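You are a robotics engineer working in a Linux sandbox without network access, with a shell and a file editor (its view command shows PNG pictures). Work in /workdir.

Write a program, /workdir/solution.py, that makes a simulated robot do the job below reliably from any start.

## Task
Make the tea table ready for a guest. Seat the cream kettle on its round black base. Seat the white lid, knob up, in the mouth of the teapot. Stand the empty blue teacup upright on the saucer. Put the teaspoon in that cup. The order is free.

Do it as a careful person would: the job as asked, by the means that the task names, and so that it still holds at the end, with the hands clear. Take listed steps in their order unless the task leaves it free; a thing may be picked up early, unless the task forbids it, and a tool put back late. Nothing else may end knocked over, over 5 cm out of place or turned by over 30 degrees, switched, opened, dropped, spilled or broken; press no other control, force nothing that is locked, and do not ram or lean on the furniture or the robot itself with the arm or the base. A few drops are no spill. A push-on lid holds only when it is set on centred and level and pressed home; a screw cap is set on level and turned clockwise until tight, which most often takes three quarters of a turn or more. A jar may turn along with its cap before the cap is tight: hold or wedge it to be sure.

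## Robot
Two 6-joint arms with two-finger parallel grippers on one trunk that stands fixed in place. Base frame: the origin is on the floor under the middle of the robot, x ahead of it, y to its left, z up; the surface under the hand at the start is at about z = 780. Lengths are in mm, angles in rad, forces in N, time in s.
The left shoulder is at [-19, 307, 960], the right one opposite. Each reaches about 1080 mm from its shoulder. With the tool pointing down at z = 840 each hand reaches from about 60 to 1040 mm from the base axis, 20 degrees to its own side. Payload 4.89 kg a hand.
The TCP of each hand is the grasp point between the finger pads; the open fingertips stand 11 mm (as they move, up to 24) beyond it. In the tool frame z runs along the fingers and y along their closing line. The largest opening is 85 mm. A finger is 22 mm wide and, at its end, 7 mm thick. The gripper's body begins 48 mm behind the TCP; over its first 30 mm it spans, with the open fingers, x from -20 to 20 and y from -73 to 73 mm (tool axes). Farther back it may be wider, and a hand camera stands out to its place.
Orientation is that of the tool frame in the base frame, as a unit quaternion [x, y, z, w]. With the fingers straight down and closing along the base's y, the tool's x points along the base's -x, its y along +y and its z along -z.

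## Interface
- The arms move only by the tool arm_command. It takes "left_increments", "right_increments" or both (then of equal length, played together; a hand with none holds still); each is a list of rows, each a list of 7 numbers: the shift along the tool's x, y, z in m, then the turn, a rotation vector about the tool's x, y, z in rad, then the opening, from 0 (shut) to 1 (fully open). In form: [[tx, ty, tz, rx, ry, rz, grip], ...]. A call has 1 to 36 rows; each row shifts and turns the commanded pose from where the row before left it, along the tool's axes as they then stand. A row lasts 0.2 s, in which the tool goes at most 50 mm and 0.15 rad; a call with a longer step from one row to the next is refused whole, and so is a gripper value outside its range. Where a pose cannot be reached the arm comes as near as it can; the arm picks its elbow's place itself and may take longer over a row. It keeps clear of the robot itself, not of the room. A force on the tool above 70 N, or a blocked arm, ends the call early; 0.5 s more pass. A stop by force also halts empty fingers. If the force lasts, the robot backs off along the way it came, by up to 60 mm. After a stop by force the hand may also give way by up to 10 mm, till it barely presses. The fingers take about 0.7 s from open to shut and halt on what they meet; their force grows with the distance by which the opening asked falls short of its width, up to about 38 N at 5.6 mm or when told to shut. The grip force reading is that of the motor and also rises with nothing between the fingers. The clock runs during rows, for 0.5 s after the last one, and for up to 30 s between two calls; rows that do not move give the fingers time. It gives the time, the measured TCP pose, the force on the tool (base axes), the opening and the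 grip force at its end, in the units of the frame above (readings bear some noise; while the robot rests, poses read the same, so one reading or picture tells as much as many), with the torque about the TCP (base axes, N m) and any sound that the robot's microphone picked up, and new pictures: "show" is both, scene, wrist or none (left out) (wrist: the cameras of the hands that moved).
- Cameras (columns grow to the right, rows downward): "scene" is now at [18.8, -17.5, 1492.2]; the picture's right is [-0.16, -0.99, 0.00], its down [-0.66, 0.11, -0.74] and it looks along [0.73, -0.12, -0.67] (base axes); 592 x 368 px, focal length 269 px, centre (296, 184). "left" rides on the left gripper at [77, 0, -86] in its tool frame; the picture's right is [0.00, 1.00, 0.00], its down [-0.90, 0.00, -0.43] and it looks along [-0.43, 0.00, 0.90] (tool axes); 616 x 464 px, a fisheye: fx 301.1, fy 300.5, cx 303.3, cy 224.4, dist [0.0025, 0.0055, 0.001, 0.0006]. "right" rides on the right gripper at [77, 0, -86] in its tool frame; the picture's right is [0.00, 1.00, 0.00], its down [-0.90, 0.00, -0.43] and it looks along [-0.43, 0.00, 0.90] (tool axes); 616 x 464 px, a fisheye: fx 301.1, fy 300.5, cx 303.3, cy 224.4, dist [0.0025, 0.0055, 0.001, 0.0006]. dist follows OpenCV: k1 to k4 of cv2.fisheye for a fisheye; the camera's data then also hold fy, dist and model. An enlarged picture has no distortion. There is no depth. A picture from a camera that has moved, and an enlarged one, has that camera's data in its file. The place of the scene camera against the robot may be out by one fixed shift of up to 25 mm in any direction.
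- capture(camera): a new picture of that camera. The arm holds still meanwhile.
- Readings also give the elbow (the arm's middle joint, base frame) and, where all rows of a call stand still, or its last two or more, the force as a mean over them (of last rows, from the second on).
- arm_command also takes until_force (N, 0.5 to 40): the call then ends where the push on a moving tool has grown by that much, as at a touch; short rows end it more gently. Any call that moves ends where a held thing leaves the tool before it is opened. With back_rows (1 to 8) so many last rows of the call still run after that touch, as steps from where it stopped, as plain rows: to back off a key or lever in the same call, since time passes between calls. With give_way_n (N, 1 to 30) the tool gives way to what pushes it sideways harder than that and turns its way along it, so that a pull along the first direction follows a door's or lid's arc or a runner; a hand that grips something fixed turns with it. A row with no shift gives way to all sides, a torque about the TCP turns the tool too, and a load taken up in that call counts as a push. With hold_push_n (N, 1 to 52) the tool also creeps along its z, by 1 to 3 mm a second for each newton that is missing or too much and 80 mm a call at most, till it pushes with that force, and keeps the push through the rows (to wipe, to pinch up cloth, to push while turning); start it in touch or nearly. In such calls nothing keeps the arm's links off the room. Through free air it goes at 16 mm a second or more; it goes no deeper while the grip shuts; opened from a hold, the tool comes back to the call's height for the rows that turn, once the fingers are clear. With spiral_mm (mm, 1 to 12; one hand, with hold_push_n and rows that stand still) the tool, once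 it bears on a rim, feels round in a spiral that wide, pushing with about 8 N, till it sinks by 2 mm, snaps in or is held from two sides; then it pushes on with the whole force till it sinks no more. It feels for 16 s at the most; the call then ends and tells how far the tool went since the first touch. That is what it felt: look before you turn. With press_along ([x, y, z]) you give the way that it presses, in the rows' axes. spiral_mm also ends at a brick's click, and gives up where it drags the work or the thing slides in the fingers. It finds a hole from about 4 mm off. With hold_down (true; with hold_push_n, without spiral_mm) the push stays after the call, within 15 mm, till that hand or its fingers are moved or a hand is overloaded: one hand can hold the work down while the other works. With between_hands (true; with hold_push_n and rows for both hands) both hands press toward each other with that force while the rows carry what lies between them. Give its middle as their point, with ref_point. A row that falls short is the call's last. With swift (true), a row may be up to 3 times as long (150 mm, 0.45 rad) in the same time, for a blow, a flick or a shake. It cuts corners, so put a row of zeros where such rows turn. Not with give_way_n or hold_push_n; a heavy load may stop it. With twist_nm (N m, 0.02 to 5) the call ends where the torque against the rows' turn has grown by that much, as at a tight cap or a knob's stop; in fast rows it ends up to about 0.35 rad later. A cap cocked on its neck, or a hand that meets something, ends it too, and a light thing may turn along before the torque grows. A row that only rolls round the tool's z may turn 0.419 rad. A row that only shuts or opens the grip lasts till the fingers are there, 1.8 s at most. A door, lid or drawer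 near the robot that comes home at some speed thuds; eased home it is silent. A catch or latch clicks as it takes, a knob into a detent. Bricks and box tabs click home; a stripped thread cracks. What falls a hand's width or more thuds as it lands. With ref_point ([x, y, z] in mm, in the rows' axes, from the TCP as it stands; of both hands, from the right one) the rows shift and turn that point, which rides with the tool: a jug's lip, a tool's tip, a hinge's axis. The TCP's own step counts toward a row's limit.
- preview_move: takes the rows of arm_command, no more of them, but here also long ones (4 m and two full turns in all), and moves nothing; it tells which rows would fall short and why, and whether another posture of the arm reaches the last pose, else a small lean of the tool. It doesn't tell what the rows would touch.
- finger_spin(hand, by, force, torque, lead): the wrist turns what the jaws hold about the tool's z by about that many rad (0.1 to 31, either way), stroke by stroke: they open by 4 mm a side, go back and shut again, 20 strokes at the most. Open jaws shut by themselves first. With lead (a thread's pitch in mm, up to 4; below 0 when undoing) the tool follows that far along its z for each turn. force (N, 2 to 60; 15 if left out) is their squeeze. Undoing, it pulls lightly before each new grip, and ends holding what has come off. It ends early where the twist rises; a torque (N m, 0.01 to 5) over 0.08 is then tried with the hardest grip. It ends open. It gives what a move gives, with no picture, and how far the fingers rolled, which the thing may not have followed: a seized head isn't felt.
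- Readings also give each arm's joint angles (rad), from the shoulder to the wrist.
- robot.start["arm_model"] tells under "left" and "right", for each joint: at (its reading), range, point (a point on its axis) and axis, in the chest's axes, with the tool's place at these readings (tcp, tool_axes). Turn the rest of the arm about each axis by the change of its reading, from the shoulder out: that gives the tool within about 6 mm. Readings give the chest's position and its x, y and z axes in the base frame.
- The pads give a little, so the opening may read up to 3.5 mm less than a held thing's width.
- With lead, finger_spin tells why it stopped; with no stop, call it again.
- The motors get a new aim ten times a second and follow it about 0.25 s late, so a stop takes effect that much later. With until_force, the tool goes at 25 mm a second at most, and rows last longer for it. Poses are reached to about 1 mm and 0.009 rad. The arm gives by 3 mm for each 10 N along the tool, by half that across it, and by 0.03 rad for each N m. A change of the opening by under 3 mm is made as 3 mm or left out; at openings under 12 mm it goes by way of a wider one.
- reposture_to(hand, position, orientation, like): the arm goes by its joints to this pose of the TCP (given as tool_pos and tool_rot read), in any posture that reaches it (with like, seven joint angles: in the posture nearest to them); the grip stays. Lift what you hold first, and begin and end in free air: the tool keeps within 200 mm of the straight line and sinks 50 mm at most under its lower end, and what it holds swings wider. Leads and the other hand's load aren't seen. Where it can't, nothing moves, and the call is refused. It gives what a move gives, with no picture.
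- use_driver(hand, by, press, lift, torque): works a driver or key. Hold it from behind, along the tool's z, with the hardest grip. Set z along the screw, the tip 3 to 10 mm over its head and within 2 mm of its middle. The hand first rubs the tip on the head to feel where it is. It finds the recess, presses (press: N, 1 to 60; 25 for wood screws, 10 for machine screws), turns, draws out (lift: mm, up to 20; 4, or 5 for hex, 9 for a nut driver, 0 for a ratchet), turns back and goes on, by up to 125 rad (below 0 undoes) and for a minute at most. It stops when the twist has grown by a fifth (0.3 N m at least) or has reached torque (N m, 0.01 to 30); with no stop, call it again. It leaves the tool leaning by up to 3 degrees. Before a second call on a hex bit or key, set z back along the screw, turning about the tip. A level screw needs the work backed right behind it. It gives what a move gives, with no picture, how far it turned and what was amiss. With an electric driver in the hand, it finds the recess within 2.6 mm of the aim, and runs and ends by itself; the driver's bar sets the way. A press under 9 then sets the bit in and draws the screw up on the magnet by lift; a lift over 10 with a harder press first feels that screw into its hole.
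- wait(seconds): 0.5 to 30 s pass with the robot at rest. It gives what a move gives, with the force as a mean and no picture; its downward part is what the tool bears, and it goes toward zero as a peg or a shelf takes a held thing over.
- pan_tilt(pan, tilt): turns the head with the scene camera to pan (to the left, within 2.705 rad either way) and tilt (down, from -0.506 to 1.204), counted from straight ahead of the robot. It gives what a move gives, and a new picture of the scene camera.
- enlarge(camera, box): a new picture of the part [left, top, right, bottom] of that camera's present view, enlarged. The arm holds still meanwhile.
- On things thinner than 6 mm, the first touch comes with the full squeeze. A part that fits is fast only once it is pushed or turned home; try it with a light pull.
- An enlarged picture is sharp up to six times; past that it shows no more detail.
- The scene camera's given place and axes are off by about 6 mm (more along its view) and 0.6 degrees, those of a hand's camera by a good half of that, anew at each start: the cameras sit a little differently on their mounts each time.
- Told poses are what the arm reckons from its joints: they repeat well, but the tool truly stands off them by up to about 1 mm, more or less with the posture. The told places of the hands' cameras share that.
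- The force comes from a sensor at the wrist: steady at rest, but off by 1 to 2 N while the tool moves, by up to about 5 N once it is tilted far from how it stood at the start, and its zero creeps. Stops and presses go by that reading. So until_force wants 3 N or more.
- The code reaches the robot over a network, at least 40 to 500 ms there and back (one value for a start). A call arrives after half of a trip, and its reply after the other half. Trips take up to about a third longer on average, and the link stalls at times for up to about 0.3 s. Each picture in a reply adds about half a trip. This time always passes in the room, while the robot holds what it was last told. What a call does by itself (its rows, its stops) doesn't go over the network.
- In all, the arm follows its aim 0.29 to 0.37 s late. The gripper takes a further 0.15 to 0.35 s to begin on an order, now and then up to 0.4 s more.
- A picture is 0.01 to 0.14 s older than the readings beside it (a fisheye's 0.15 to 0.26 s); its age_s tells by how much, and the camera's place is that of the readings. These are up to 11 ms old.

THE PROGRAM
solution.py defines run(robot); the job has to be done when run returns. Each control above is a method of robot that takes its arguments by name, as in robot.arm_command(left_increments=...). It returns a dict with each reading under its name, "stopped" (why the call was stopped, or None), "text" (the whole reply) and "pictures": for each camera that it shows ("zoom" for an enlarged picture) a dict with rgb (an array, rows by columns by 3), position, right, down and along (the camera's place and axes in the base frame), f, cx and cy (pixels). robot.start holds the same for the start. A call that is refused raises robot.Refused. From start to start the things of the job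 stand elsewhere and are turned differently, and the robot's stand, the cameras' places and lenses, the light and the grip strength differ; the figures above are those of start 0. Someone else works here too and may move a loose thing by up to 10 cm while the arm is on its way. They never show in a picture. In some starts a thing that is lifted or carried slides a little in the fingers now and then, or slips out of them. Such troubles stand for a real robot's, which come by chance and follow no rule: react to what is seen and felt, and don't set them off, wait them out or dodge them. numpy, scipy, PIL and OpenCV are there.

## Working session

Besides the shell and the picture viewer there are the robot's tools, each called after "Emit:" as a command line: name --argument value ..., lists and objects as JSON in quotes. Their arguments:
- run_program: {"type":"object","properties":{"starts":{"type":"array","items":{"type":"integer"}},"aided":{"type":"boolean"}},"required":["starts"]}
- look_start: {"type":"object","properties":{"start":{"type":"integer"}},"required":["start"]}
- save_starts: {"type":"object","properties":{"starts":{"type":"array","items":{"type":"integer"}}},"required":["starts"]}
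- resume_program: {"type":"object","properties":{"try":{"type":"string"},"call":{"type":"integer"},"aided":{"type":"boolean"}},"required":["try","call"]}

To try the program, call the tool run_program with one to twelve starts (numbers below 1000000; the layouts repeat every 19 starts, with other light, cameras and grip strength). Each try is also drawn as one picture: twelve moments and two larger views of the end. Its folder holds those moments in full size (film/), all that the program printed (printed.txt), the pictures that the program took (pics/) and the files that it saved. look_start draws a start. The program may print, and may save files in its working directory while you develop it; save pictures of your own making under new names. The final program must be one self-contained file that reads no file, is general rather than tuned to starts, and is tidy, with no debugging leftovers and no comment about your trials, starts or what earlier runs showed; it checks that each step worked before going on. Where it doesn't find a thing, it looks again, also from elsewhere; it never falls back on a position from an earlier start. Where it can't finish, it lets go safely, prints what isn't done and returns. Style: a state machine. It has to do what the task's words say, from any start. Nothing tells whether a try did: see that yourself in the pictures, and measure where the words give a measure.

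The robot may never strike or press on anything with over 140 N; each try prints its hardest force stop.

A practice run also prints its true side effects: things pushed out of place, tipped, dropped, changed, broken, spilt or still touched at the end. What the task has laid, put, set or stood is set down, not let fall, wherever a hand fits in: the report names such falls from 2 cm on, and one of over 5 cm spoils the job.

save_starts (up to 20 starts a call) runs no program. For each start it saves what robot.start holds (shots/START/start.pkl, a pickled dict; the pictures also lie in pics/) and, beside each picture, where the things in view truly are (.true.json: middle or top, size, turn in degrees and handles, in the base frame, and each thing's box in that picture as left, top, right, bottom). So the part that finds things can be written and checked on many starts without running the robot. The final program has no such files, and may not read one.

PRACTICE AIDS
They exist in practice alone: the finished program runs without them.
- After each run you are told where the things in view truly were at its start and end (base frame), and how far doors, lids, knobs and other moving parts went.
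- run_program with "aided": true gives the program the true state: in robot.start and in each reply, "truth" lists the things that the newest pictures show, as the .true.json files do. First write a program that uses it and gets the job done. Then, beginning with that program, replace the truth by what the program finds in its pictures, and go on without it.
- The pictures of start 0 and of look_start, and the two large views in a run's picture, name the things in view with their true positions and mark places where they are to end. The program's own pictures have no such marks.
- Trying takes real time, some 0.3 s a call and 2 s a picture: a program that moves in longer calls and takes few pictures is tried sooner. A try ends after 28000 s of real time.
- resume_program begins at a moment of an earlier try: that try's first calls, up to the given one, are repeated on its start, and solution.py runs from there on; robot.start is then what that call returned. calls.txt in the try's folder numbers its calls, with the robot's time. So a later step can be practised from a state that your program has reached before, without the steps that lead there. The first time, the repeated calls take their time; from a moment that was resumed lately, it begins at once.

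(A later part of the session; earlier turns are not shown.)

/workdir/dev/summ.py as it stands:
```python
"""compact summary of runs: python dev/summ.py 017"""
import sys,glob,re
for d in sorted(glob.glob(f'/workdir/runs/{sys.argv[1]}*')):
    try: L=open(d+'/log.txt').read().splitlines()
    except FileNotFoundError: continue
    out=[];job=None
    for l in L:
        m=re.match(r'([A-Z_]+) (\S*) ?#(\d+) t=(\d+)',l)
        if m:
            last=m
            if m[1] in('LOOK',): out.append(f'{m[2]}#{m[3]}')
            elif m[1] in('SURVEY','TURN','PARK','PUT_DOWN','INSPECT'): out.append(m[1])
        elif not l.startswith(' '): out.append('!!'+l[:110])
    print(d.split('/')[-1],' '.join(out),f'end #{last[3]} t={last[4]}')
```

Emit:
run_program --starts '[1,7,12,14]' --aided true

```text
start 1: the program ran to its end; ended at 418 s after 233 calls; force stops 0; side effects: none; picture: runs/017_start1/film.png
truly, at the start (base frame, mm): kettle middle [935.0, -606.0, 938.0], turned -115.0 degrees; kettle base middle [1021.0, -284.0, 851.0], turned -164.0 degrees; teapot lid middle [802.0, -395.0, 860.0], turned 116.0 degrees; teapot middle [780.0, 26.0, 899.0], turned -60.0 degrees; floral teacup middle [663.0, -334.0, 868.0], turned -46.0 degrees; floral saucer middle [467.0, -166.0, 849.0], turned 104.0 degrees; teaspoon middle [723.0, -207.0, 847.0], turned 131.0 degrees; floral teacup middle [510.0, 73.0, 868.0], turned 45.0 degrees; milk jug middle [615.0, 150.0, 890.0], turned 45.0 degrees; Q key middle [419.0, -654.0, 841.0], slid to -0.0 (shut 0.0, open 6.0); A key middle [397.0, -644.0, 833.0], slid to -0.0 (shut 0.0, open 6.0); Z key middle [375.0, -633.0, 825.0], slid to -0.0 (shut 0.0, open 6.0); W key middle [404.0, -669.0, 841.0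], slid to -0.0 (shut 0.0, open 6.0); S key middle [382.0, -658.0, 833.0], slid to -0.0 (shut 0.0, open 6.0); X key middle [360.0, -648.0, 825.0], slid to -0.0 (shut 0.0, open 6.0); E key middle [389.0, -684.0, 841.0], slid to -0.0 (shut 0.0, open 6.0)
truly, at the end (base frame, mm): kettle middle [995.0, -278.0, 954.0], turned 165.0 degrees; kettle base middle [1021.0, -284.0, 851.0], turned -164.0 degrees; teapot lid middle [783.0, 23.0, 969.0], turned 111.0 degrees; teapot middle [780.0, 26.0, 899.0], turned -60.0 degrees; floral teacup middle [476.0, -172.0, 873.0], turned -28.0 degrees; floral saucer middle [467.0, -166.0, 849.0], turned 104.0 degrees; teaspoon middle [497.0, -156.0, 896.0], turned -165.0 degrees; floral teacup middle [510.0, 73.0, 868.0], turned 45.0 degrees; floral teacup middle [916.0, -637.0, 1448.0], turned -136.0 degrees; milk jug middle [615.0, 150.0, 890.0], turned 45.0 degrees; tea tin middle [805.0, -745.0, 1471.0], turned -134.0 degrees; kettle lid middle [1022.0, -286.0, 1055.0], turned to -0.0 degrees (shut 0.0, open 82.0)
truly, parts that move: Q key slides from 0 (shut) to 6 (open) mm: -0 at the start, -0 to -0 on the way, -0 at the end; A key slides from 0 (shut) to 6 (open) mm: -0 at the start, -0 to -0 on the way, -0 at the end; Z key slides from 0 (shut) to 6 (open) mm: -0 at the start, -0 to -0 on the way, -0 at the end; W key slides from 0 (shut) to 6 (open) mm: -0 at the start, -0 to -0 on the way, -0 at the end; S key slides from 0 (shut) to 6 (open) mm: -0 at the start, -0 to -0 on the way, -0 at the end; X key slides from 0 (shut) to 6 (open) mm: -0 at the start, -0 to -0 on the way, -0 at the end; E key slides from 0 (shut) to 6 (open) mm: -0 at the start, -0 to -0 on the way, -0 at the end; D key slides from 0 (shut)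 to 6 (open) mm: -0 at the start, -0 to -0 on the way, -0 at the end

start 7: the program ran to its end; ended at 763 s after 316 calls; force stops 0; side effects: none; picture: runs/017_start7/film.png
truly, at the start (base frame, mm): kettle middle [1046.0, 268.0, 938.0], turned -167.0 degrees; kettle base middle [1062.0, 598.0, 851.0], turned -105.0 degrees; teapot lid middle [832.0, 318.0, 860.0], turned -104.0 degrees; teapot middle [854.0, 601.0, 899.0], turned -95.0 degrees; floral teacup middle [691.0, 237.0, 868.0], turned 115.0 degrees; floral saucer middle [447.0, 269.0, 849.0], turned 63.0 degrees; teaspoon middle [618.0, 443.0, 847.0], turned -180.0 degrees; milk jug middle [328.0, 591.0, 890.0], turned 90.0 degrees; floral teacup middle [308.0, 462.0, 868.0], turned 90.0 degrees; Z key middle [713.0, -132.0, 825.0], slid to -0.0 (shut 0.0, open 6.0); A key middle [736.0, -124.0, 833.0], slid to -0.0 (shut 0.0, open 6.0); X key middle [713.0, -153.0, 825.0], slid to -0.0 (shut 0.0, open 6.0)
truly, at the end (base frame, mm): kettle middle [805.0, 340.0, 938.0], turned -136.0 degrees; kettle base middle [1063.0, 597.0, 851.0], turned -104.0 degrees; teapot lid middle [854.0, 598.0, 969.0], turned -94.0 degrees; teapot middle [854.0, 601.0, 899.0], turned -94.0 degrees; floral teacup middle [439.0, 278.0, 873.0], turned 122.0 degrees; floral saucer middle [447.0, 269.0, 849.0], turned 63.0 degrees; teaspoon middle [471.0, 285.0, 899.0], turned -150.0 degrees; kettle lid middle [825.0, 359.0, 1039.0], turned to -0.0 degrees (shut 0.0, open 82.0); kettle switch middle [720.0, 393.0, 862.0], turned to 0.0 degrees (shut 0.0, open 14.0)
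truly, parts that move: Z key slides from 0 (shut) to 6 (open) mm: -0 at the start, -0 to -0 on the way, -0 at the end; A key slides from 0 (shut) to 6 (open) mm: -0 at the start, -0 to -0 on the way, -0 at the end; X key slides from 0 (shut) to 6 (open) mm: -0 at the start, -0 to -0 on the way, -0 at the end; kettle lid turns from 0 (shut) to 82 (open) degrees: -0 at the start, -0 to -0 on the way, -0 at the end; kettle switch turns from 0 (shut) to 14 (open) degrees: -0 at the start, -0 to -0 on the way, 0 at the end; Q key slides from 0 (shut) to 6 (open) mm: -0 at the start, -0 to -0 on the way, -0 at the end; W key slides from 0 (shut) to 6 (open) mm: -0 at the start, -0 to -0 on the way, -0 at the end; S key slides from 0 (shut) to 6 (open) mm: -0 at the start, -0 to -0 on the way, -0 at the end
~~~~~~~~~~~~~~~~^^^^^^^^^^^^^^^^^^^^^^^^^^^^^^^^^^^^^^^^^^^^^^^^
  File "/workdir/dev/spy.py", line 22, in call
    if s.n>700 or time.time()-s.t0>1500: raise RuntimeError('dev cap reached')
                                         ^^^^^^^^^^^^^^^^^^^^^^^^^^^^^^^^^^^^^
RuntimeError: dev cap reached

start 12: the program ran to its end; ended at 713 s after 418 calls; force stops 0; side effects: none; picture: runs/017_start12/film.png
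truly, at the start (base frame, mm): kettle middle [904.0, -596.0, 938.0], turned 45.0 degrees; kettle base middle [1018.0, -351.0, 851.0], turned 117.0 degrees; teapot lid middle [776.0, -509.0, 860.0], turned 144.0 degrees; teapot middle [889.0, -37.0, 899.0], turned 129.0 degrees; floral teacup middle [598.0, -346.0, 868.0], turned -54.0 degrees; floral saucer middle [486.0, -202.0, 849.0], turned 122.0 degrees; teaspoon middle [834.0, -237.0, 847.0], turned -133.0 degrees; floral teacup middle [511.0, -12.0, 868.0], turned 45.0 degrees; milk jug middle [617.0, 65.0, 890.0], turned 45.0 degrees; Q key middle [419.0, -654.0, 841.0], slid to -0.0 (shut 0.0, open 6.0); A key middle [397.0, -643.0, 833.0], slid to -0.0 (shut 0.0, open 6.0); W key middle [404.0, -669.0, 841.0], slid to -0.0 (shut 0.0, open 6.0); Z key middle [375.0, -633.0, 825.0], slid to -0.0 (shut 0.0, open 6.0); S key middle [383.0, -658.0, 833.0], slid to -0.0 (shut 0.0, open 6.0); E key middle [390.0, -684.0, 841.0], slid to -0.0 (shut 0.0, open 6.0); X key middle [361.0, -648.0, 825.0], slid to -0.0 (shut 0.0, open 6.0)
truly, at the end (base frame, mm): kettle middle [985.0, -344.0, 954.0], turned 165.0 degrees; kettle base middle [1018.0, -351.0, 851.0], turned 117.0 degrees; teapot lid middle [888.0, -33.0, 969.0], turned 152.0 degrees; teapot middle [889.0, -37.0, 899.0], turned 129.0 degrees; floral teacup middle [494.0, -213.0, 873.0], turned -52.0 degrees; floral saucer middle [486.0, -202.0, 849.0], turned 122.0 degrees; teaspoon middle [506.0, -175.0, 896.0], turned -130.0 degrees; floral teacup middle [916.0, -637.0, 1448.0], turned -136.0 degrees; kettle lid middle [1012.0, -352.0, 1055.0], turned to -0.0 degrees (shut 0.0, open 82.0); milk jug middle [617.0, 65.0, 890.0], turned 45.0 degrees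; floral teacup middle [511.0, -12.0, 868.0], turned 45.0 degrees
truly, parts that move: Q key slides from 0 (shut) to 6 (open) mm: -0 at the start, -0 to -0 on the way, -0 at the end; A key slides from 0 (shut) to 6 (open) mm: -0 at the start, -0 to -0 on the way, -0 at the end; W key slides from 0 (shut) to 6 (open) mm: -0 at the start, -0 to -0 on the way, -0 at the end; Z key slides from 0 (shut) to 6 (open) mm: -0 at the start, -0 to -0 on the way, -0 at the end; S key slides from 0 (shut) to 6 (open) mm: -0 at the start, -0 to -0 on the way, -0 at the end; E key slides from 0 (shut) to 6 (open) mm: -0 at the start, -0 to -0 on the way, -0 at the end; X key slides from 0 (shut) to 6 (open) mm: -0 at the start, -0 to -0 on the way, -0 at the end; kettle lid turns from 0 (shut) to 82 (open) degrees: -0 at the start, -0 to -0 on the way, -0 at the end
^^^^^^^^^^^^^^^^^^^^^^^^^^^^^^^^^^^^^^^^^^^^^^^^^^^^^^^^^^^^^^^^
  File "/workdir/dev/spy.py", line 22, in call
    if s.n>700 or time.time()-s.t0>1500: raise RuntimeError('dev cap reached')
                                         ^^^^^^^^^^^^^^^^^^^^^^^^^^^^^^^^^^^^^
RuntimeError: dev cap reached

start 14: the program ran to its end; ended at 824 s after 440 calls; force stops 0; side effects: none; picture: runs/017_start14/film.png
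truly, at the start (base frame, mm): kettle middle [908.0, -547.0, 938.0], turned -37.0 degrees; kettle base middle [1123.0, -328.0, 851.0], turned -27.0 degrees; teapot lid middle [846.0, -312.0, 860.0], turned 99.0 degrees; teapot middle [907.0, -84.0, 899.0], turned -45.0 degrees; floral teacup middle [652.0, -262.0, 868.0], turned -46.0 degrees; floral saucer middle [513.0, -66.0, 849.0], turned -110.0 degrees; teaspoon middle [722.0, 20.0, 847.0], turned 21.0 degrees; floral teacup middle [604.0, 80.0, 868.0], turned 45.0 degrees; milk jug middle [710.0, 158.0, 890.0], turned 45.0 degrees; Q key middle [419.0, -654.0, 841.0], slid to -0.0 (shut 0.0, open 6.0); A key middle [397.0, -644.0, 833.0], slid to -0.0 (shut 0.0, open 6.0); Z key middle [375.0, -633.0, 825.0], slid to -0.0 (shut 0.0, open 6.0); W key middle [404.0, -669.0, 841.0], slid to -0.0 (shut 0.0, open 6.0); S key middle [382.0, -658.0, 833.0], slid to -0.0 (shut 0.0, open 6.0); X key middle [360.0, -648.0, 825.0], slid to -0.0 (shut 0.0, open 6.0); E key middle [389.0, -684.0, 841.0], slid to -0.0 (shut 0.0, open 6.0)
truly, at the end (base frame, mm): kettle middle [908.0, -547.0, 938.0], turned -37.0 degrees; kettle base middle [1123.0, -328.0, 851.0], turned -27.0 degrees; teapot lid middle [911.0, -86.0, 969.0], turned 95.0 degrees; teapot middle [907.0, -84.0, 899.0], turned -45.0 degrees; floral teacup middle [520.0, -75.0, 873.0], turned -48.0 degrees; floral saucer middle [513.0, -66.0, 849.0], turned -110.0 degrees; teaspoon middle [545.0, -58.0, 896.0], turned -166.0 degrees; kettle lid middle [886.0, -530.0, 1039.0], turned to -0.0 degrees (shut 0.0, open 82.0); floral teacup middle [916.0, -637.0, 1448.0], turned -136.0 degrees; floral teacup middle [604.0, 80.0, 868.0], turned 45.0 degrees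; tea tin middle [805.0, -745.0, 1471.0], turned -134.0 degrees
truly, parts that move: Q key slides from 0 (shut) to 6 (open) mm: -0 at the start, -0 to -0 on the way, -0 at the end; A key slides from 0 (shut) to 6 (open) mm: -0 at the start, -0 to -0 on the way, -0 at the end; Z key slides from 0 (shut) to 6 (open) mm: -0 at the start, -0 to -0 on the way, -0 at the end; W key slides from 0 (shut) to 6 (open) mm: -0 at the start, -0 to -0 on the way, -0 at the end; S key slides from 0 (shut) to 6 (open) mm: -0 at the start, -0 to -0 on the way, -0 at the end; X key slides from 0 (shut) to 6 (open) mm: -0 at the start, -0 to -0 on the way, -0 at the end; E key slides from 0 (shut) to 6 (open) mm: -0 at the start, -0 to -0 on the way, -0 at the end; D key slides from 0 (shut) to 6 (open) mm: -0 at the start, -0 to -0 on the way, -0 at the end
```

```bash
cd /workdir && python dev/summ.py 017
```

```text
017_start1 SURVEY cup#22 !!grasp: the fingers missed the cup PUT_DOWN cup#37 lid#67 kettle#97 TURN kettle#113 spoon#148 !!grasp: a move was cut short (stopped in row 6 (right hand): the held thing left the tool; the commanded pose i PUT_DOWN spoon#166 !!grasp: the spoon is not seen in the fingers PUT_DOWN spoon#189 INSPECT end #232 t=414
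017_start12 SURVEY cup#22 lid#52 !!check: the lid does not sit as it should lid#90 !!check: the lid does not sit as it should lid#105 !!check: the lid does not sit as it should kettle#120 TURN kettle#140 !!check: the kettle does not sit as it should kettle#181 !!set_down: the kettle did not come down to its seat PARK spoon#220 !!carry: no clear way to the cup PARK spoon#246 lid#277 !!check: the lid does not sit as it should lid#313 !!check: the lid does not sit as it should lid#348 !!check: the lid does not sit as it should kettle#386 !!Traceback (most recent call last): !!RuntimeError: dev cap reached end #417 t=710
017_start14 SURVEY cup#22 lid#52 !!check: the lid does not sit as it should lid#90 !!check: the lid does not sit as it should lid#126 !!check: the lid does not sit as it should kettle#163 TURN !!turn: no clear way for the arm kettle#170 TURN !!turn: no clear way for the arm kettle#177 TURN !!turn: no clear way for the arm spoon#184 !!grasp: the spoon is not seen in the fingers PUT_DOWN spoon#207 lid#239 !!check: the lid does not sit as it should lid#254 !!check: the lid does not sit as it should lid#290 !!check: the lid does not sit as it should kettle#327 TURN !!turn: no clear way for the arm kettle#334 TURN !!turn: no clear way for the arm kettle#341 TURN !!turn: no clear way for the arm lid#348 kettle#360 TURN !!turn: no clear way for the arm kettle#367 TURN !!turn: no clear way for the arm kettle#374 TURN !!turn: no clear way for the arm kettle#381 TURN !!turn: no clear way for the arm INSPECT !!inspect: the lid does not sit as it should lid#400 !!check: the lid does not sit as it should lid#415 !!check: the lid does not sit as it should INSPECT !!Not done: the lid in the teapot. !!Not done: the kettle on its base. end #439 t=819
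017_start7 SURVEY cup#22 lid#52 !!grasp: the fingers missed the lid PUT_DOWN lid#68 kettle#100 !!check: the kettle does not sit as it should kettle#139 !!set_down: the kettle did not come down to its seat PARK spoon#176 !!carry: a move was cut short (stopped in row 1 (left hand): the held thing left the tool; the commanded pose is PUT_DOWN spoon#198 kettle#230 !!check: the kettle does not sit as it should kettle#269 !!set_down: the kettle did not come down to its seat PARK kettle#307 !!Traceback (most recent call last): !!RuntimeError: dev cap reached end #315 t=760
```

```bash
cd /workdir && cat > dev/seg.sh <<'E'
# sh dev/seg.sh run from to : log lines between call numbers
awk -v a=$2 -v b=$3 '/^[A-Z_]+ .*#[0-9]+ t=/{match($0,/#[0-9]+/);n=substr($0,RSTART+1,RLENGTH-1)+0} n>=a&&n<b' /workdir/runs/$1/log.txt | sed 's/^     / /; s/  */ /g' | cut -c1-${4:-170}
E
sh dev/seg.sh 017_start1 22 45; echo ......; sh dev/seg.sh 017_start1 148 215
```

```text
CHOOSE #22 t=36
LOOK cup #22 t=36
 find saucer 0.75 [ 466.8 -165.8] z0.0 yaw0 tilt0.0 TRUE [ 467. -166.] z0 yaw104 tilt0
 fit saucer 0.91 [ 466.8 -165.8] z0.0 yaw0 tilt0.0 d[ 0. -0. 0.] TRUE [ 467. -166.] z0 yaw104 tilt0
 fit saucer 0.91 [ 466.8 -165.9] z0.0 yaw0 tilt0.0 d[ 0.3 -0.1 0. ] TRUE [ 467. -166.] z0 yaw104 tilt0
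 find cup 0.89 [ 653.9 -325.6] z0.0 yaw-46 tilt0.0 TRUE [ 654.4 -325.1] z0 yaw-46 tilt0
 fit cup 0.90 [ 653.9 -325.6] z0.0 yaw-46 tilt0.0 d[ 0. -0. 0.] TRUE [ 654.4 -325.1] z0 yaw-46 tilt0
 fit cup 0.89 [ 653.9 -325.6] z0.0 yaw-46 tilt0.0 d[-0.5 -0.1 0. ] TRUE [ 654.4 -325.1] z0 yaw-46 tilt0
 fit lid 0.98 [ 800.9 -394.5] z0.0 yaw0 tilt0.0 d[-0.5 0.1 0. ] TRUE [ 802. -395.] z0 yaw116 tilt0
 fit spoon 0.97 [ 691.2 -169.9] z0.0 yaw-49 tilt0.0 d[0.5 0.1 0. ] TRUE [ 691.5 -170.8] z0 yaw-49 tilt0
APPROACH cup #28 t=51
 #29 opening 26: w 25.9 ff 0 F [ 0.4 0.2 -0.4]->[ 0.2 0.3 -0.3] tool [ 695.7 -328.6 1086.4]
 fit cup 0.91 [ 654. -325.5] z0.0 yaw-45 tilt0.0 d[0.1 0.1 0. ] TRUE [ 654.4 -325.1] z0 yaw-46 tilt0
GRASP cup #32 t=57
 #35 opening 0: w 0.0 ff 23 F [-0.1 0.6 -0.1]->[0.3 0.8 0.5] tool [ 643.4 -285.4 901.7]
grasp: the fingers missed the cup
RECOVER cup #35 t=64
PUT_DOWN cup #35 t=64
 #36 opening 26: w 25.9 ff 0 F [0.3 0.8 0.5]->[0.2 0.7 0.5] tool [ 643.4 -285.4 901.7]
CHOOSE cup #37 t=69
LOOK cup #37 t=69
 find saucer 0.70 [ 466.7 -165.8] z0.0 yaw0 tilt0.0 TRUE [ 467. -166.] z0 yaw104 tilt0
 fit saucer 0.87 [ 466.7 -165.8] z0.0 yaw0 tilt0.0 d[-0. 0. 0.] TRUE [ 467. -166.] z0 yaw104 tilt0
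 fit saucer 0.88 [ 466.7 -165.8] z0.0 yaw0 tilt0.0 d[-0.2 0.1 0. ] TRUE [ 467. -166.] z0 yaw104 tilt0
 find cup 0.85 [ 742.4 -329.2] z0.0 yaw-86 tilt0.0 TRUE [ 742.7 -328.8] z0 yaw-48 tilt0
 fit cup 0.85 [ 742.4 -329.2] z0.0 yaw-86 tilt0.0 d[0. 0. 0.] TRUE [ 742.7 -328.8] z0 yaw-48 tilt0
 fit cup 0.07 [ 659.4 -324.3] z0.0 yaw-45 tilt0.0 d[5.5 1.2 0. ] TRUE [ 742.7 -328.8] z0 yaw-48 tilt0
 fit spoon 0.95 [ 691.9 -169.9] z0.0 yaw-50 tilt0.0 d[0.8 0. 0. ] TRUE [ 691.5 -170.8] z0 yaw-49 tilt0
APPROACH cup #43 t=77
 #44 opening 26: w 25.9 ff 0 F [-0.2 0.4 -0.3]->[-0.1 0.4 -0.3] tool [ 695.4 -330. 1086.3]
 fit cup 0.84 [ 742.2 -328.9] z0.0 yaw-88 tilt0.0 d[-0.2 0.3 0. ] TRUE [ 742.7 -328.8] z0 yaw-48 tilt0
......
CHOOSE kettle #148 t=276
LOOK spoon #148 t=276
 find cup 0.73 [ 466.7 -164.3] z0.0 yaw-29 tilt0.0 TRUE [ 466.1 -165.2] z5 yaw-28 tilt0
 loose cup 0.90 [ 466.8 -164.1] z5.3 yaw-28 tilt2.6 d[0. 0.3 5.3] TRUE [ 466.1 -165.2] z5 yaw-28 tilt0
 loose cup 0.78 [ 467.8 -166.7] z6.3 yaw-73 tilt1.9 d[ 0.8 -0.5 0.1] TRUE [ 466.1 -165.2] z5 yaw-28 tilt0
 fit saucer 0.69 [ 466.4 -165.8] z0.0 yaw0 tilt0.0 d[-0.1 0.2 0. ] TRUE [ 467. -166.] z0 yaw104 tilt0
 find spoon 0.84 [ 690.9 -170. ] z0.0 yaw-49 tilt0.0 TRUE [ 691.5 -170.8] z0 yaw-49 tilt0
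 fit spoon 0.94 [ 691. -170.1] z0.0 yaw-49 tilt0.0 d[ 0.2 -0.1 0. ] TRUE [ 691.5 -170.8] z0 yaw-49 tilt0
 fit spoon 0.91 [ 690.9 -170.1] z0.0 yaw-49 tilt0.0 d[ 0.4 -0.3 0. ] TRUE [ 691.5 -170.8] z0 yaw-49 tilt0
APPROACH spoon #154 t=285
 #155 opening 30: w 30.4 ff 0 F [0. 0.4 0.4]->[0.1 0.3 0.1] tool [ 745.4 -197.3 1083.5]
 fit spoon 0.94 [ 690.7 -169.9] z0.0 yaw-49 tilt0.0 d[-0.3 0.2 0. ] TRUE [ 691.5 -170.8] z0 yaw-49 tilt0
GRASP spoon #158 t=291
 #162 opening 0: w 8.3 ff 29 F [0.6 0. 0.3]->[ 0.6 -0.2 0.3] tool [ 741.9 -228.6 865.5]
 #163 stopped: stopped in row 6 (right hand): the held thing left the tool; the commanded pose is now the measured one [[0.0, 0.2, -1.2]]
grasp: a move was cut short (stopped in row 6 (right hand): the held thing left the tool; the commanded pose is now the measured one)
RECOVER spoon #163 t=301
PUT_DOWN spoon #164 t=302
 #165 opening 30: w 30.1 ff 0 F [ 0.5 0.2 -1.3]->[ 0.4 0.3 -1.2] tool [ 741.5 -228.5 886.1]
CHOOSE spoon #166 t=307
LOOK spoon #166 t=307
 find cup 0.71 [ 466.3 -165.6] z0.0 yaw-28 tilt0.0 TRUE [ 466.1 -165.2] z5 yaw-28 tilt0
 loose cup 0.93 [ 467.3 -163. ] z5.2 yaw-28 tilt3.9 d[1. 2.7 5.2] TRUE [ 466.1 -165.2] z5 yaw-28 tilt0
 loose cup 0.95 [ 467.8 -162.2] z5.6 yaw-28 tilt4.9 d[1.1 1.8 0.3] TRUE [ 466.1 -165.2] z5 yaw-28 tilt0
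 fit saucer 0.71 [ 467.9 -167.1] z0.0 yaw0 tilt0.0 d[ 1.6 -1.2 0. ] TRUE [ 467. -166.] z0 yaw104 tilt0
 find spoon 0.64 [ 689.4 -172.9] z0.0 yaw-49 tilt0.0 TRUE [ 690.1 -172.2] z-3 yaw-50 tilt13
 fit spoon 0.85 [ 689.4 -172.9] z0.0 yaw-49 tilt0.0 d[-0. 0. 0.] TRUE [ 690.1 -172.2] z-3 yaw-50 tilt13
 fit spoon 0.83 [ 689.3 -172.4] z0.0 yaw-49 tilt0.0 d[-0.7 -2.3 0. ] TRUE [ 690.1 -172.2] z-3 yaw-50 tilt13
APPROACH spoon #172 t=315
 #173 opening 30: w 30.1 ff 0 F [-0.3 0.2 -0.3]->[-0.3 -0.3 -0.4] tool [ 744.7 -198.6 1083.7]
 fit spoon 0.82 [ 689.2 -172.1] z0.0 yaw-49 tilt0.0 d[-0.2 0.8 0. ] TRUE [ 690.1 -172.2] z-3 yaw-50 tilt13
GRASP spoon #176 t=321
 #180 opening 0: w 2.9 ff 23 F [0.2 0.2 0. ]->[ 0.5 -0.1 2.4] tool [ 740.1 -230.6 866.5]
 loose spoon 0.45 [ 693.2 -169.6] z14.9 yaw-52 tilt14.5 d[ 3.8 2.1 -9.9] TRUE [ 699.3 -165.9] z13 yaw-59 tilt86
grasp: the spoon is not seen in the fingers
RECOVER spoon #183 t=333
 loose spoon 0.46 [ 690.9 -168.2] z25.3 yaw-55 tilt0.9 d[1.4 3.5 0.4] TRUE [ 699.3 -165.9] z13 yaw-59 tilt86
PUT_DOWN spoon #185 t=334
 #187 stopped: stopped in row 11 (right hand): [[0.2, 0.3, 0.0]]
 #188 opening 30: w 30.1 ff 0 F [0.2 0.3 0. ]->[ 0.5 0.2 -0.4] tool [ 740.8 -231.2 866.3]
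CHOOSE spoon #189 t=344
LOOK spoon #189 t=344
 find cup 0.69 [ 466.4 -165. ] z0.0 yaw-28 tilt0.0 TRUE [ 466.1 -165.2] z5 yaw-28 tilt0
 loose cup 0.94 [ 467. -162.5] z5.2 yaw-28 tilt4.3 d[0.7 2.5 5.2] TRUE [ 466.1 -165.2] z5 yaw-28 tilt0
 loose cup 0.95 [ 468.4 -161.5] z5.7 yaw-28 tilt5.9 d[0.6 0.7 0.1] TRUE [ 466.1 -165.2] z5 yaw-28 tilt0
 fit saucer 0.68 [ 466.4 -165.8] z0.0 yaw0 tilt0.0 d[-1.6 1.3 0. ] TRUE [ 467. -166.] z0 yaw104 tilt0
 find spoon 0.81 [ 710.1 -159.3] z0.0 yaw-66 tilt0.0 TRUE [ 712.8 -158.2] z-3 yaw-69 tilt13
 fit spoon 0.85 [ 710.2 -159.2] z0.0 yaw-66 tilt0.0 d[0.1 0.1 0. ] TRUE [ 712.8 -158.2] z-3 yaw-69 tilt13
 fit spoon 0.36 [ 695.8 -169.6] z0.0 yaw-49 tilt0.0 d[6. 2.6 0. ] TRUE [ 712.8 -158.2] z-3 yaw-69 tilt13
APPROACH spoon #195 t=353
 #196 opening 30: w 30.1 ff 0 F [ 0.6 -0.2 -0.3]->[ 0.6 -0.1 -0.4] tool [ 743.9 -200.7 1082.8]
 fit spoon 0.77 [ 711.8 -158.2] z0.0 yaw-67 tilt0.0 d[1.6 1. 0. ] TRUE [ 712.8 -158.2] z-3 yaw-69 tilt13
GRASP spoon #199 t=359
 #203 opening 0: w 8.3 ff 29 F [-0.2 -1. -0.3]->[-0.2 -1.1 -0.4] tool [ 741.5 -230.2 865.6]
 loose spoon 0.85 [ 712.7 -158.4] z16.5 yaw-68 tilt1.1 d[ 0.6 0.2 -8.6] TRUE [ 714.6 -157.9] z21 yaw-70 tilt14
CARRY spoon #206 t=370
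ALIGN spoon #207 t=376
 loose spoon 0.92 [ 477.9 -159.4] z86.7 yaw12 tilt43.1 d[ 3. 1.3 -1.3] TRUE [ 451.6 -164.5] z75 yaw9 tilt48
 loose cup 0.83 [ 466.2 -165.2] z4.6 yaw-28 tilt0.7 d[-2.1 -3.7 -1.1] TRUE [ 466.1 -165.2] z5 yaw-28 tilt0
SET_DOWN spoon #210 t=379
 loose spoon 0.80 [ 476.7 -161.8] z13.6 yaw17 tilt38.8 d[3.6 1.2 0.3] TRUE [ 449.4 -168.6] z5 yaw14 tilt43
```

```bash
cd /workdir && sh dev/seg.sh 017_start7 58 68; echo ...; sh dev/seg.sh 017_start7 100 200
```

```text
APPROACH lid #58 t=117
 #59 opening 44: w 44.0 ff 0 F [-0.3 0.7 -0.2]->[-0.2 0.8 -0.3] tool [ 853.7 315.2 1056.8]
 fit lid 0.96 [831.1 317.6] z0.0 yaw0 tilt0.0 d[ 0.3 -0.3 0. ] TRUE [832. 318.] z0 yaw-104 tilt0
GRASP lid #62 t=124
 #66 opening 0: w 0.0 ff 28 F [-0.2 -0.2 0.3]->[ 0.2 -0.6 0.4] tool [825.7 315.5 891.3]
grasp: the fingers missed the lid
RECOVER lid #66 t=133
PUT_DOWN lid #66 t=133
 #67 opening 44: w 44.0 ff 0 F [ 0.2 -0.6 0.4]->[ 0.1 -1. 0.5] tool [825.7 315.5 891.3]
...
CHOOSE lid #100 t=200
LOOK kettle #100 t=200
 find base 0.86 [1060.1 598.1] z0.0 yaw0 tilt0.0 TRUE [1062. 598.] z0 yaw-105 tilt0
 fit base 0.95 [1060.2 598.1] z0.0 yaw0 tilt0.0 d[0. 0. 0.] TRUE [1062. 598.] z0 yaw-105 tilt0
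 fit base 0.96 [1060.1 598.1] z0.0 yaw0 tilt0.0 d[-0.1 0.2 0. ] TRUE [1062. 598.] z0 yaw-105 tilt0
 find kettle 0.64 [1077.1 274.5] z0.0 yaw-167 tilt0.0 TRUE [1076.7 275.1] z0 yaw-167 tilt0
 fit kettle 0.88 [1075. 274.7] z0.0 yaw-167 tilt0.0 d[-2.1 0.1 0. ] TRUE [1076.7 275.1] z0 yaw-167 tilt0
 fit kettle 0.88 [1075. 274.7] z0.0 yaw-167 tilt0.0 d[-0.1 -0.5 0. ] TRUE [1076.7 275.1] z0 yaw-167 tilt0
APPROACH kettle #106 t=210
 #107 opening 51: w 51.4 ff 0 F [ 0.3 -0.8 -0.7]->[ 0.7 -0.9 -0.7] tool [ 870.1 306.2 1254.1]
 fit kettle 0.65 [1078.8 274.9] z0.0 yaw-167 tilt0.0 d[3.7 0.2 0. ] TRUE [1076.7 275.1] z0 yaw-167 tilt0
GRASP kettle #112 t=227
 #113 stopped: stopped in row 25 (left hand): [[0.3, -4.8, -1.5]]
 #114 opening 0: w 23.7 ff 32 F [ 0.3 -4.8 -1.5]->[ 2. -2.9 -1.5] tool [992.4 255.4 994.2]
 loose kettle 0.93 [1077.6 274.6] z41.2 yaw-167 tilt0.4 d[1.5 0.1 1. ] TRUE(nose down) [1075.8 274.9] z42 yaw-167 tilt0.5
CARRY kettle #117 t=241
ALIGN kettle #118 t=254
 loose kettle 0.92 [1061.6 598.2] z42.6 yaw-135 tilt0.2 d[-0.5 -0. 0.3] TRUE [1061.7 597.9] z43 yaw-136 tilt0
SET_DOWN kettle #121 t=258
 #124 stopped: stopped in row 16 (left hand): [[0.7, -2.7, -4.9]]
 loose kettle 0.90 [1060.2 598.3] z15.4 yaw-135 tilt0.5 d[ 0.2 -0.2 -0.3] TRUE(nose down) [1060. 597.3] z16 yaw-136 tilt0.5
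RELEASE kettle #126 t=267
 #127 opening 51: w 51.4 ff 0 F [ 0.4 -2.8 -6.7]->[ 1. -3.2 -0.9] tool [ 997.4 536.5 1009.6]
CHECK kettle #128 t=276
 loose kettle 0.87 [1056.9 597.6] z14.7 yaw-136 tilt0.6 d[-3.3 -0.7 -0.7] TRUE [1059.7 597.9] z16 yaw-136 tilt0
 fit base 0.73 [1069.4 599.7] z0.0 yaw0 tilt0.0 d[9.2 1.6 0. ] TRUE [1062. 598.] z0 yaw-105 tilt0
 loose kettle 0.86 [1057.4 597.2] z14.8 yaw-136 tilt0.6 d[ 0.4 -0.4 0.1] TRUE [1059.7 597.9] z16 yaw-136 tilt0
 fit base 0.69 [1073.4 605.2] z0.0 yaw0 tilt0.0 d[4.1 5.5 0. ] TRUE [1062. 598.] z0 yaw-105 tilt0
 loose kettle 0.86 [1057. 597.2] z14.9 yaw-136 tilt0.6 d[-0.3 -0.1 0.1] TRUE [1059.7 597.9] z16 yaw-136 tilt0
 fit base 0.65 [1077.6 604. ] z0.0 yaw0 tilt0.0 d[ 4.1 -1.2 0. ] TRUE [1062. 598.] z0 yaw-105 tilt0
check: the kettle does not sit as it should
RECOVER kettle #139 t=304
CHOOSE kettle #139 t=304
LOOK kettle #139 t=304
 find base 0.10 [1063.1 462.7] z0.0 yaw0 tilt0.0 TRUE [1062. 598.] z0 yaw-105 tilt0
 fit base 0.77 [1080.8 599.9] z0.0 yaw0 tilt0.0 d[ 3.2 -4.1 0. ] TRUE [1062. 598.] z0 yaw-105 tilt0
 find kettle 0.54 [1065.9 595.8] z0.0 yaw-135 tilt0.0 TRUE [1059.7 597.9] z16 yaw-136 tilt0
 loose kettle 0.84 [1058.8 596.6] z12.8 yaw-136 tilt0.6 d[-7.1 0.7 12.8] TRUE [1059.7 597.9] z16 yaw-136 tilt0
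 loose kettle 0.84 [1056.6 597.5] z14.7 yaw-135 tilt0.7 d[-0.5 0.3 -0.2] TRUE [1059.7 597.9] z16 yaw-136 tilt0
 loose lid 0.92 [852.6 596.8] z109.1 yaw11 tilt0.3 d[-0.8 -0.8 1. ] TRUE [854. 598.] z109 yaw-94 tilt0
APPROACH kettle #145 t=313
 #146 opening 51: w 51.4 ff 0 F [ 0.6 -0.6 -0.6]->[ 0.2 -0.6 -0.4] tool [ 886.2 503.9 1275.9]
 loose kettle 0.83 [1056.1 593.5] z15.0 yaw-136 tilt2.2 d[-0.4 -4. 0.4] TRUE [1059.7 597.9] z16 yaw-136 tilt0
GRASP kettle #151 t=330
 #155 opening 0: w 22.9 ff 34 F [ 0.8 -3.3 -0.6]->[ 1.7 -3.3 -1.4] tool [ 996.8 536.8 1012.7]
 loose kettle 0.94 [1060.5 598.7] z57.5 yaw-135 tilt0.3 d[4.2 5.1 1.6] TRUE(nose down) [1059.7 597.9] z58 yaw-136 tilt0.8
CARRY kettle #158 t=347
ALIGN kettle #159 t=350
 loose kettle 0.90 [1079.5 599.8] z42.3 yaw-135 tilt0.3 d[-0.3 0.1 -0.1] TRUE [1080.3 600.3] z43 yaw-135 tilt0
SET_DOWN kettle #162 t=353
 #164 stopped: stopped in row 13 (left hand): [[1.5, -3.2, -11.2]]
 loose kettle 0.93 [1087. 600.4] z19.8 yaw-135 tilt2.4 d[ 0.7 -0.2 0.1] TRUE(nose down) [1079.4 596.4] z18 yaw-135 tilt3.2
set_down: the kettle did not come down to its seat
RECOVER kettle #166 t=361
 loose kettle 0.92 [1087.1 600.5] z19.8 yaw-135 tilt2.4 d[ 0.4 -0. 0. ] TRUE(nose down) [1079.4 596.4] z18 yaw-135 tilt3.2
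PARK kettle #168 t=363
 #174 stopped: stopped in row 14 (left hand): [[0.5, -3.9, -6.2]]
 #175 opening 51: w 50.7 ff 0 F [ 0.5 -3.9 -6.2]->[ 0.3 -2.8 -2. ] tool [762.6 300. 995.3]
CHOOSE kettle #176 t=407
LOOK spoon #176 t=407
 find cup 0.77 [447.4 267.9] z0.0 yaw123 tilt0.0 TRUE [446.6 268.5] z5 yaw122 tilt0
 loose cup 0.93 [448.4 269.4] z5.3 yaw122 tilt3.1 d[1. 1.5 5.3] TRUE [446.6 268.5] z5 yaw122 tilt0
 loose cup 0.95 [448.3 270.4] z6.1 yaw122 tilt3.4 d[0.3 0.3 0.4] TRUE [446.6 268.5] z5 yaw122 tilt0
 fit saucer 0.86 [446. 269.2] z0.0 yaw0 tilt0.0 d[0. 0.3 0. ] TRUE [447. 269.] z0 yaw63 tilt0
 find spoon 0.89 [568.7 442.8] z0.0 yaw1 tilt0.0 TRUE [570. 443.] z0 yaw0 tilt0
 fit spoon 0.94 [568.7 442.8] z0.0 yaw0 tilt0.0 d[-0. 0. 0.] TRUE [570. 443.] z0 yaw0 tilt0
 fit spoon 0.95 [568.7 442.7] z0.0 yaw1 tilt0.0 d[-0.1 -0.3 0. ] TRUE [570. 443.] z0 yaw0 tilt0
APPROACH spoon #184 t=426
 #185 opening 30: w 30.0 ff 0 F [-0.3 0.3 0. ]->[-0.3 0.1 0.3] tool [ 641.2 443.7 1084.3]
 fit spoon 0.94 [570.2 442.9] z0.0 yaw1 tilt0.0 d[1.5 0.2 0. ] TRUE [570. 443.] z0 yaw0 tilt0
GRASP spoon #188 t=433
 #191 opening 0: w 8.5 ff 36 F [-0.5 0. 0.4]->[-0.7 -0.2 0.2] tool [648.7 443.7 865.5]
 loose spoon 0.65 [572.9 439.8] z34.1 yaw1 tilt1.7 d[ 2.3 -3.3 9.1] TRUE [581.5 365.7] z-14 yaw44 tilt151
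CARRY spoon #194 t=445
 #195 stopped: stopped in row 1 (left hand): the held thing left the tool; the commanded pose is now the measured one [[-0.2, 0.8, 0.0]]
carry: a move was cut short (stopped in row 1 (left hand): the held thing left the tool; the commanded pose is now the measured one)
RECOVER spoon #195 t=447
PUT_DOWN spoon #196 t=448
 #197 opening 30: w 30.0 ff 0 F [-0.2 0.7 -0.2]->[-0.2 0.4 -0.1] tool [647. 441.9 890.5]
CHOOSE spoon #198 t=454
LOOK spoon #198 t=454
 find cup 0.84 [447.4 268.8] z0.0 yaw124 tilt0.0 TRUE [446.6 268.5] z5 yaw122 tilt0
 loose cup 0.95 [448. 269.5] z5.7 yaw122 tilt3.0 d[0.6 0.7 5.7] TRUE [446.6 268.5] z5 yaw122 tilt0
 loose cup 0.97 [448.1 270.1] z6.1 yaw122 tilt3.4 d[-0.2 -0.2 -0.1] TRUE [446.6 268.5] z5 yaw122 tilt0
 fit saucer 0.82 [446.2 268.7] z0.0 yaw0 tilt0.0 d[ 0.3 -0.4 0. ] TRUE [447. 269.] z0 yaw63 tilt0
 find spoon 0.92 [577. 371.1] z0.0 yaw42 tilt0.0 TRUE [578.1 367.1] z-3 yaw45 tilt176
 fit spoon 0.96 [576.6 370.7] z0.0 yaw42 tilt0.0 d[-0.4 -0.4 0. ] TRUE [578.1 367.1] z-3 yaw45 tilt176
 fit spoon 0.18 [571.3 441. ] z0.0 yaw2 tilt0.0 d[0.1 2.9 0. ] TRUE [578.1 367.1] z-3 yaw45 tilt176
```

```bash
cd /workdir && sh dev/seg.sh 017_start14 192 239; sh dev/seg.sh 017_start12 228 277; sh dev/seg.sh 017_start7 205 230; ls runs/017_start7/pics | head -3; grep -n . runs/017_start7/calls.txt | sed -n 190,197p | cut -c1-200
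```

```text
GRASP spoon #194 t=366
 #198 opening 0: w 2.9 ff 24 F [ 0.1 0.9 -0.7]->[ 0.1 1.1 -0.6] tool [694.6 8.6 865.9]
 loose spoon 0.48 [774.5 25.1] z39.0 yaw-165 tilt0.6 d[ 3.3 2.3 13.8] TRUE [767.8 34.2] z15 yaw-159 tilt92
grasp: the spoon is not seen in the fingers
RECOVER spoon #201 t=379
 loose spoon 0.48 [774.1 24.9] z38.6 yaw-165 tilt0.5 d[ 2.9 2.1 13.5] TRUE [767.8 34.2] z15 yaw-159 tilt92
PUT_DOWN spoon #203 t=381
 #205 stopped: stopped in row 12 (right hand): [[0.2, 0.8, -0.5]]
 #206 opening 30: w 30.0 ff 0 F [ 0.2 0.8 -0.5]->[ 0.2 0.8 -0.9] tool [694.5 8.4 865.7]
CHOOSE spoon #207 t=393
LOOK spoon #207 t=393
 find cup 0.63 [511.4 -66.4] z0.0 yaw-47 tilt0.0 TRUE [512.7 -65.8] z5 yaw-48 tilt0
 loose cup 0.86 [513.2 -64.5] z5.5 yaw-48 tilt3.2 d[1.8 1.8 5.5] TRUE [512.7 -65.8] z5 yaw-48 tilt0
 loose cup 0.88 [513.3 -63.6] z5.9 yaw-48 tilt4.4 d[0.4 1.2 0. ] TRUE [512.7 -65.8] z5 yaw-48 tilt0
 fit saucer 0.78 [512.4 -68.3] z0.0 yaw0 tilt0.0 d[-0.1 -0.4 0. ] TRUE [513. -66.] z0 yaw-110 tilt0
 find spoon 0.88 [762.3 46.8] z0.0 yaw-151 tilt0.0 TRUE [762.6 49. ] z-4 yaw-150 tilt18
 fit spoon 0.88 [762.3 46.7] z0.0 yaw-151 tilt0.0 d[ 0. -0. 0.] TRUE [762.6 49. ] z-4 yaw-150 tilt18
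 fit spoon 0.44 [772.3 25.1] z0.0 yaw-169 tilt0.0 d[1.1 2.4 0. ] TRUE [762.6 49. ] z-4 yaw-150 tilt18
 fit full cup 0.90 [595.1 71.3] z0.0 yaw0 tilt0.0 d[-0.2 0.4 0. ] 
APPROACH spoon #213 t=405
 #214 opening 30: w 30.0 ff 0 F [-0.1 0.9 -0.7]->[-0.4 1.1 -0.5] tool [ 743.8 26.6 1083.5]
 fit spoon 0.86 [762. 46.7] z0.0 yaw-151 tilt0.0 d[-0.3 -0.1 0. ] TRUE [762.6 49. ] z-4 yaw-150 tilt18
GRASP spoon #217 t=416
 #221 opening 0: w 8.5 ff 30 F [-0.1 1.4 -0.8]->[-0.1 1.1 -0.8] tool [693. 9.1 865.4]
 loose spoon 0.83 [756.5 54.9] z24.2 yaw-145 tilt0.3 d[-0.5 1.3 -1.2] TRUE [756.8 57.2] z24 yaw-144 tilt7
CARRY spoon #224 t=429
ALIGN spoon #225 t=437
 loose spoon 0.84 [519.6 -61.5] z84.7 yaw8 tilt40.9 d[ 0.4 1.2 -2. ] TRUE [500.7 -66.3] z73 yaw10 tilt41
 loose cup 0.83 [513.7 -66. ] z4.2 yaw-47 tilt1.8 d[ 0.3 -2.4 -1.6] TRUE [512.7 -65.8] z5 yaw-48 tilt0
SET_DOWN spoon #228 t=441
 #232 stopped: stopped in row 15 (right hand): [[0.9, 0.6, -0.9]]
 loose spoon 0.76 [513.6 -67. ] z23.5 yaw13 tilt39.9 d[-6.6 -2.6 7.3] TRUE [501.4 -69.6] z4 yaw14 tilt41
RELEASE spoon #234 t=454
 #235 opening 30: w 30.4 ff 0 F [ 0.5 0.5 -1.2]->[ 0.8 0.5 -1.4] tool [560.7 -55.7 929.7]
CHECK spoon #236 t=460
 loose spoon 0.86 [515.3 -66.4] z26.1 yaw14 tilt39.7 d[1.7 0.6 2.6] TRUE [498.4 -69.6] z3 yaw14 tilt43
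 loose cup 0.93 [513.7 -65. ] z6.8 yaw-48 tilt3.1 d[0. 1.1 2.5] TRUE [511.7 -65.8] z5 yaw-48 tilt0
APPROACH spoon #228 t=415
 #229 opening 30: w 30.3 ff 0 F [-0.4 -0.9 -0.3]->[-0.4 -0.9 -0.3] tool [ 857.7 -233.6 1083.8]
 fit spoon 0.99 [ 800.7 -274.6] z0.0 yaw47 tilt0.0 d[ 0.2 -0.2 0. ] TRUE [ 801.3 -272.1] z0 yaw47 tilt0
GRASP spoon #232 t=420
 #235 opening 0: w 8.4 ff 34 F [ 0.7 -1.4 -1.6]->[ 0.5 -1.5 -1. ] tool [ 856.6 -213.6 866.8]
 loose spoon 0.86 [ 800.3 -274.4] z26.2 yaw46 tilt1.0 d[-0.2 0.4 1.2] TRUE [ 800.7 -271.5] z24 yaw46 tilt4
CARRY spoon #238 t=430
carry: no clear way to the cup
RECOVER spoon #238 t=430
 loose spoon 0.80 [ 800.2 -274.1] z26.5 yaw46 tilt1.9 d[-0.1 0.2 0.2] TRUE [ 800.7 -271.5] z24 yaw46 tilt4
PARK spoon #240 t=432
 #244 stopped: stopped in row 12 (right hand): [[0.6, -1.2, 0.6]]
 #245 opening 30: w 29.7 ff 0 F [ 0.6 -1.2 0.6]->[ 0.6 -1.3 -0.4] tool [ 863.6 -203. 866.9]
CHOOSE spoon #246 t=444
LOOK spoon #246 t=444
 find cup 0.61 [ 487.7 -204.3] z0.0 yaw-53 tilt0.0 TRUE [ 486.4 -203.2] z5 yaw-52 tilt0
 loose cup 0.89 [ 488.9 -201.6] z5.2 yaw-53 tilt5.8 d[1.2 2.8 5.2] TRUE [ 486.4 -203.2] z5 yaw-52 tilt0
 loose cup 0.89 [ 489.9 -200.4] z5.8 yaw-53 tilt7.6 d[ 0.7 0.1 -0.2] TRUE [ 486.4 -203.2] z5 yaw-52 tilt0
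 fit full cup 0.97 [502.5 -22.6] z0.0 yaw0 tilt0.0 d[ 0.1 -0.2 0. ] 
 fit saucer 0.71 [ 485.4 -204.1] z0.0 yaw0 tilt0.0 d[-0.2 0.1 0. ] TRUE [ 486. -202.] z0 yaw122 tilt0
 find spoon 0.83 [ 811.4 -266.9] z0.0 yaw50 tilt0.0 TRUE [ 810.9 -263.7] z-3 yaw48 tilt13
 fit spoon 0.88 [ 811.1 -265.8] z0.0 yaw49 tilt0.0 d[-0.3 1.1 0. ] TRUE [ 810.9 -263.7] z-3 yaw48 tilt13
 fit spoon 0.92 [ 811.1 -265.5] z0.0 yaw49 tilt0.0 d[ 1.6 -0.5 0. ] TRUE [ 810.9 -263.7] z-3 yaw48 tilt13
APPROACH spoon #252 t=452
 #253 opening 30: w 29.7 ff 0 F [ 0.8 0.1 -0.4]->[ 1. -0.2 -0.3] tool [ 842.7 -230. 1085.5]
 fit spoon 0.86 [ 812.1 -265.9] z0.0 yaw50 tilt0.0 d[ 1.1 -0.4 0. ] TRUE [ 810.9 -263.7] z-3 yaw48 tilt13
GRASP spoon #256 t=457
 #259 opening 0: w 8.4 ff 34 F [ 0.1 -1.5 -0.2]->[ 0.2 -1.3 0. ] tool [ 865.7 -203.1 867.4]
 loose spoon 0.78 [ 810. -266.3] z23.7 yaw46 tilt1.2 d[-1.8 -0.2 -1.2] TRUE [ 810.9 -263.7] z21 yaw48 tilt13
CARRY spoon #262 t=467
ALIGN spoon #263 t=472
 loose spoon 0.88 [ 493.9 -197. ] z85.7 yaw55 tilt44.6 d[ 2.8 1.5 -3.6] TRUE [ 478.8 -212.8] z74 yaw54 tilt46
 loose cup 0.81 [ 486.7 -200.5] z5.0 yaw-52 tilt4.2 d[-2.2 1. -0.2] TRUE [ 486.4 -203.2] z5 yaw-52 tilt0
SET_DOWN spoon #266 t=474
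 loose spoon 0.94 [ 487.7 -197.8] z18.2 yaw49 tilt42.6 d[-3.2 -1.3 3.3] TRUE [ 476.1 -210.8] z3 yaw50 tilt45
RELEASE spoon #272 t=486
 #273 opening 30: w 30.0 ff 0 F [ 1. -0.3 -0.9]->[ 1.1 -0.2 -0.8] tool [ 514.6 -164.3 936.5]
CHECK spoon #274 t=490
 loose spoon 0.88 [ 487.2 -197.4] z18.2 yaw49 tilt45.0 d[-0.5 0.5 0. ] TRUE [ 475.1 -211.8] z3 yaw50 tilt43
 loose cup 0.83 [ 486.1 -201.1] z7.4 yaw-52 tilt4.2 d[-0.6 -0.5 2.4] TRUE [ 486.4 -203.2] z5 yaw-52 tilt0
GRASP spoon #208 t=470
 #212 opening 0: w 8.1 ff 36 F [ 0.2 -0.1 0.1]->[-0.2 -0.1 0.2] tool [633.9 420.8 865.4]
 loose spoon 0.83 [577.7 369.8] z17.9 yaw41 tilt0.7 d[ 1.2 2.1 -7.7] TRUE [576.9 368.3] z22 yaw43 tilt176
CARRY spoon #215 t=483
ALIGN spoon #216 t=488
 loose spoon 0.85 [456.8 274.4] z83.9 yaw37 tilt41.8 d[ 4.4 0.5 -4.1] TRUE [433.2 259.8] z75 yaw36 tilt134
 loose cup 0.88 [447. 269.4] z4.2 yaw121 tilt1.5 d[-1.1 -0.7 -1.9] TRUE [446.6 268.5] z5 yaw122 tilt0
SET_DOWN spoon #219 t=492
 loose spoon 0.77 [451.7 274.8] z15.6 yaw30 tilt39.9 d[-1.5 1.9 1.8] TRUE [429.4 260. ] z6 yaw30 tilt136
RELEASE spoon #225 t=505
 #226 opening 30: w 29.6 ff 0 F [ 0.9 -1.2 2.5]->[ 0.5 -1.5 0. ] tool [480.4 290.2 932.1]
CHECK spoon #227 t=511
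 loose spoon 0.76 [447.8 272. ] z27.1 yaw28 tilt39.2 d[-3.9 -2.8 11.6] TRUE [429.4 261. ] z6 yaw30 tilt137
 loose cup 0.91 [444.1 267.5] z6.3 yaw122 tilt0.9 d[-2.9 -1.9 2.1] TRUE [445.6 267.5] z5 yaw122 tilt0
000_left.json
000_left.png
000_right.json
190:190 439.3 s arm_command
191:191 441.4 s arm_command
192:192 444.0 s arm_command
193:193 445.4 s wait
194:194 445.8 s enlarge
195:195 446.9 s arm_command
196:196 448.2 s wait
197:197 450.3 s arm_command
```

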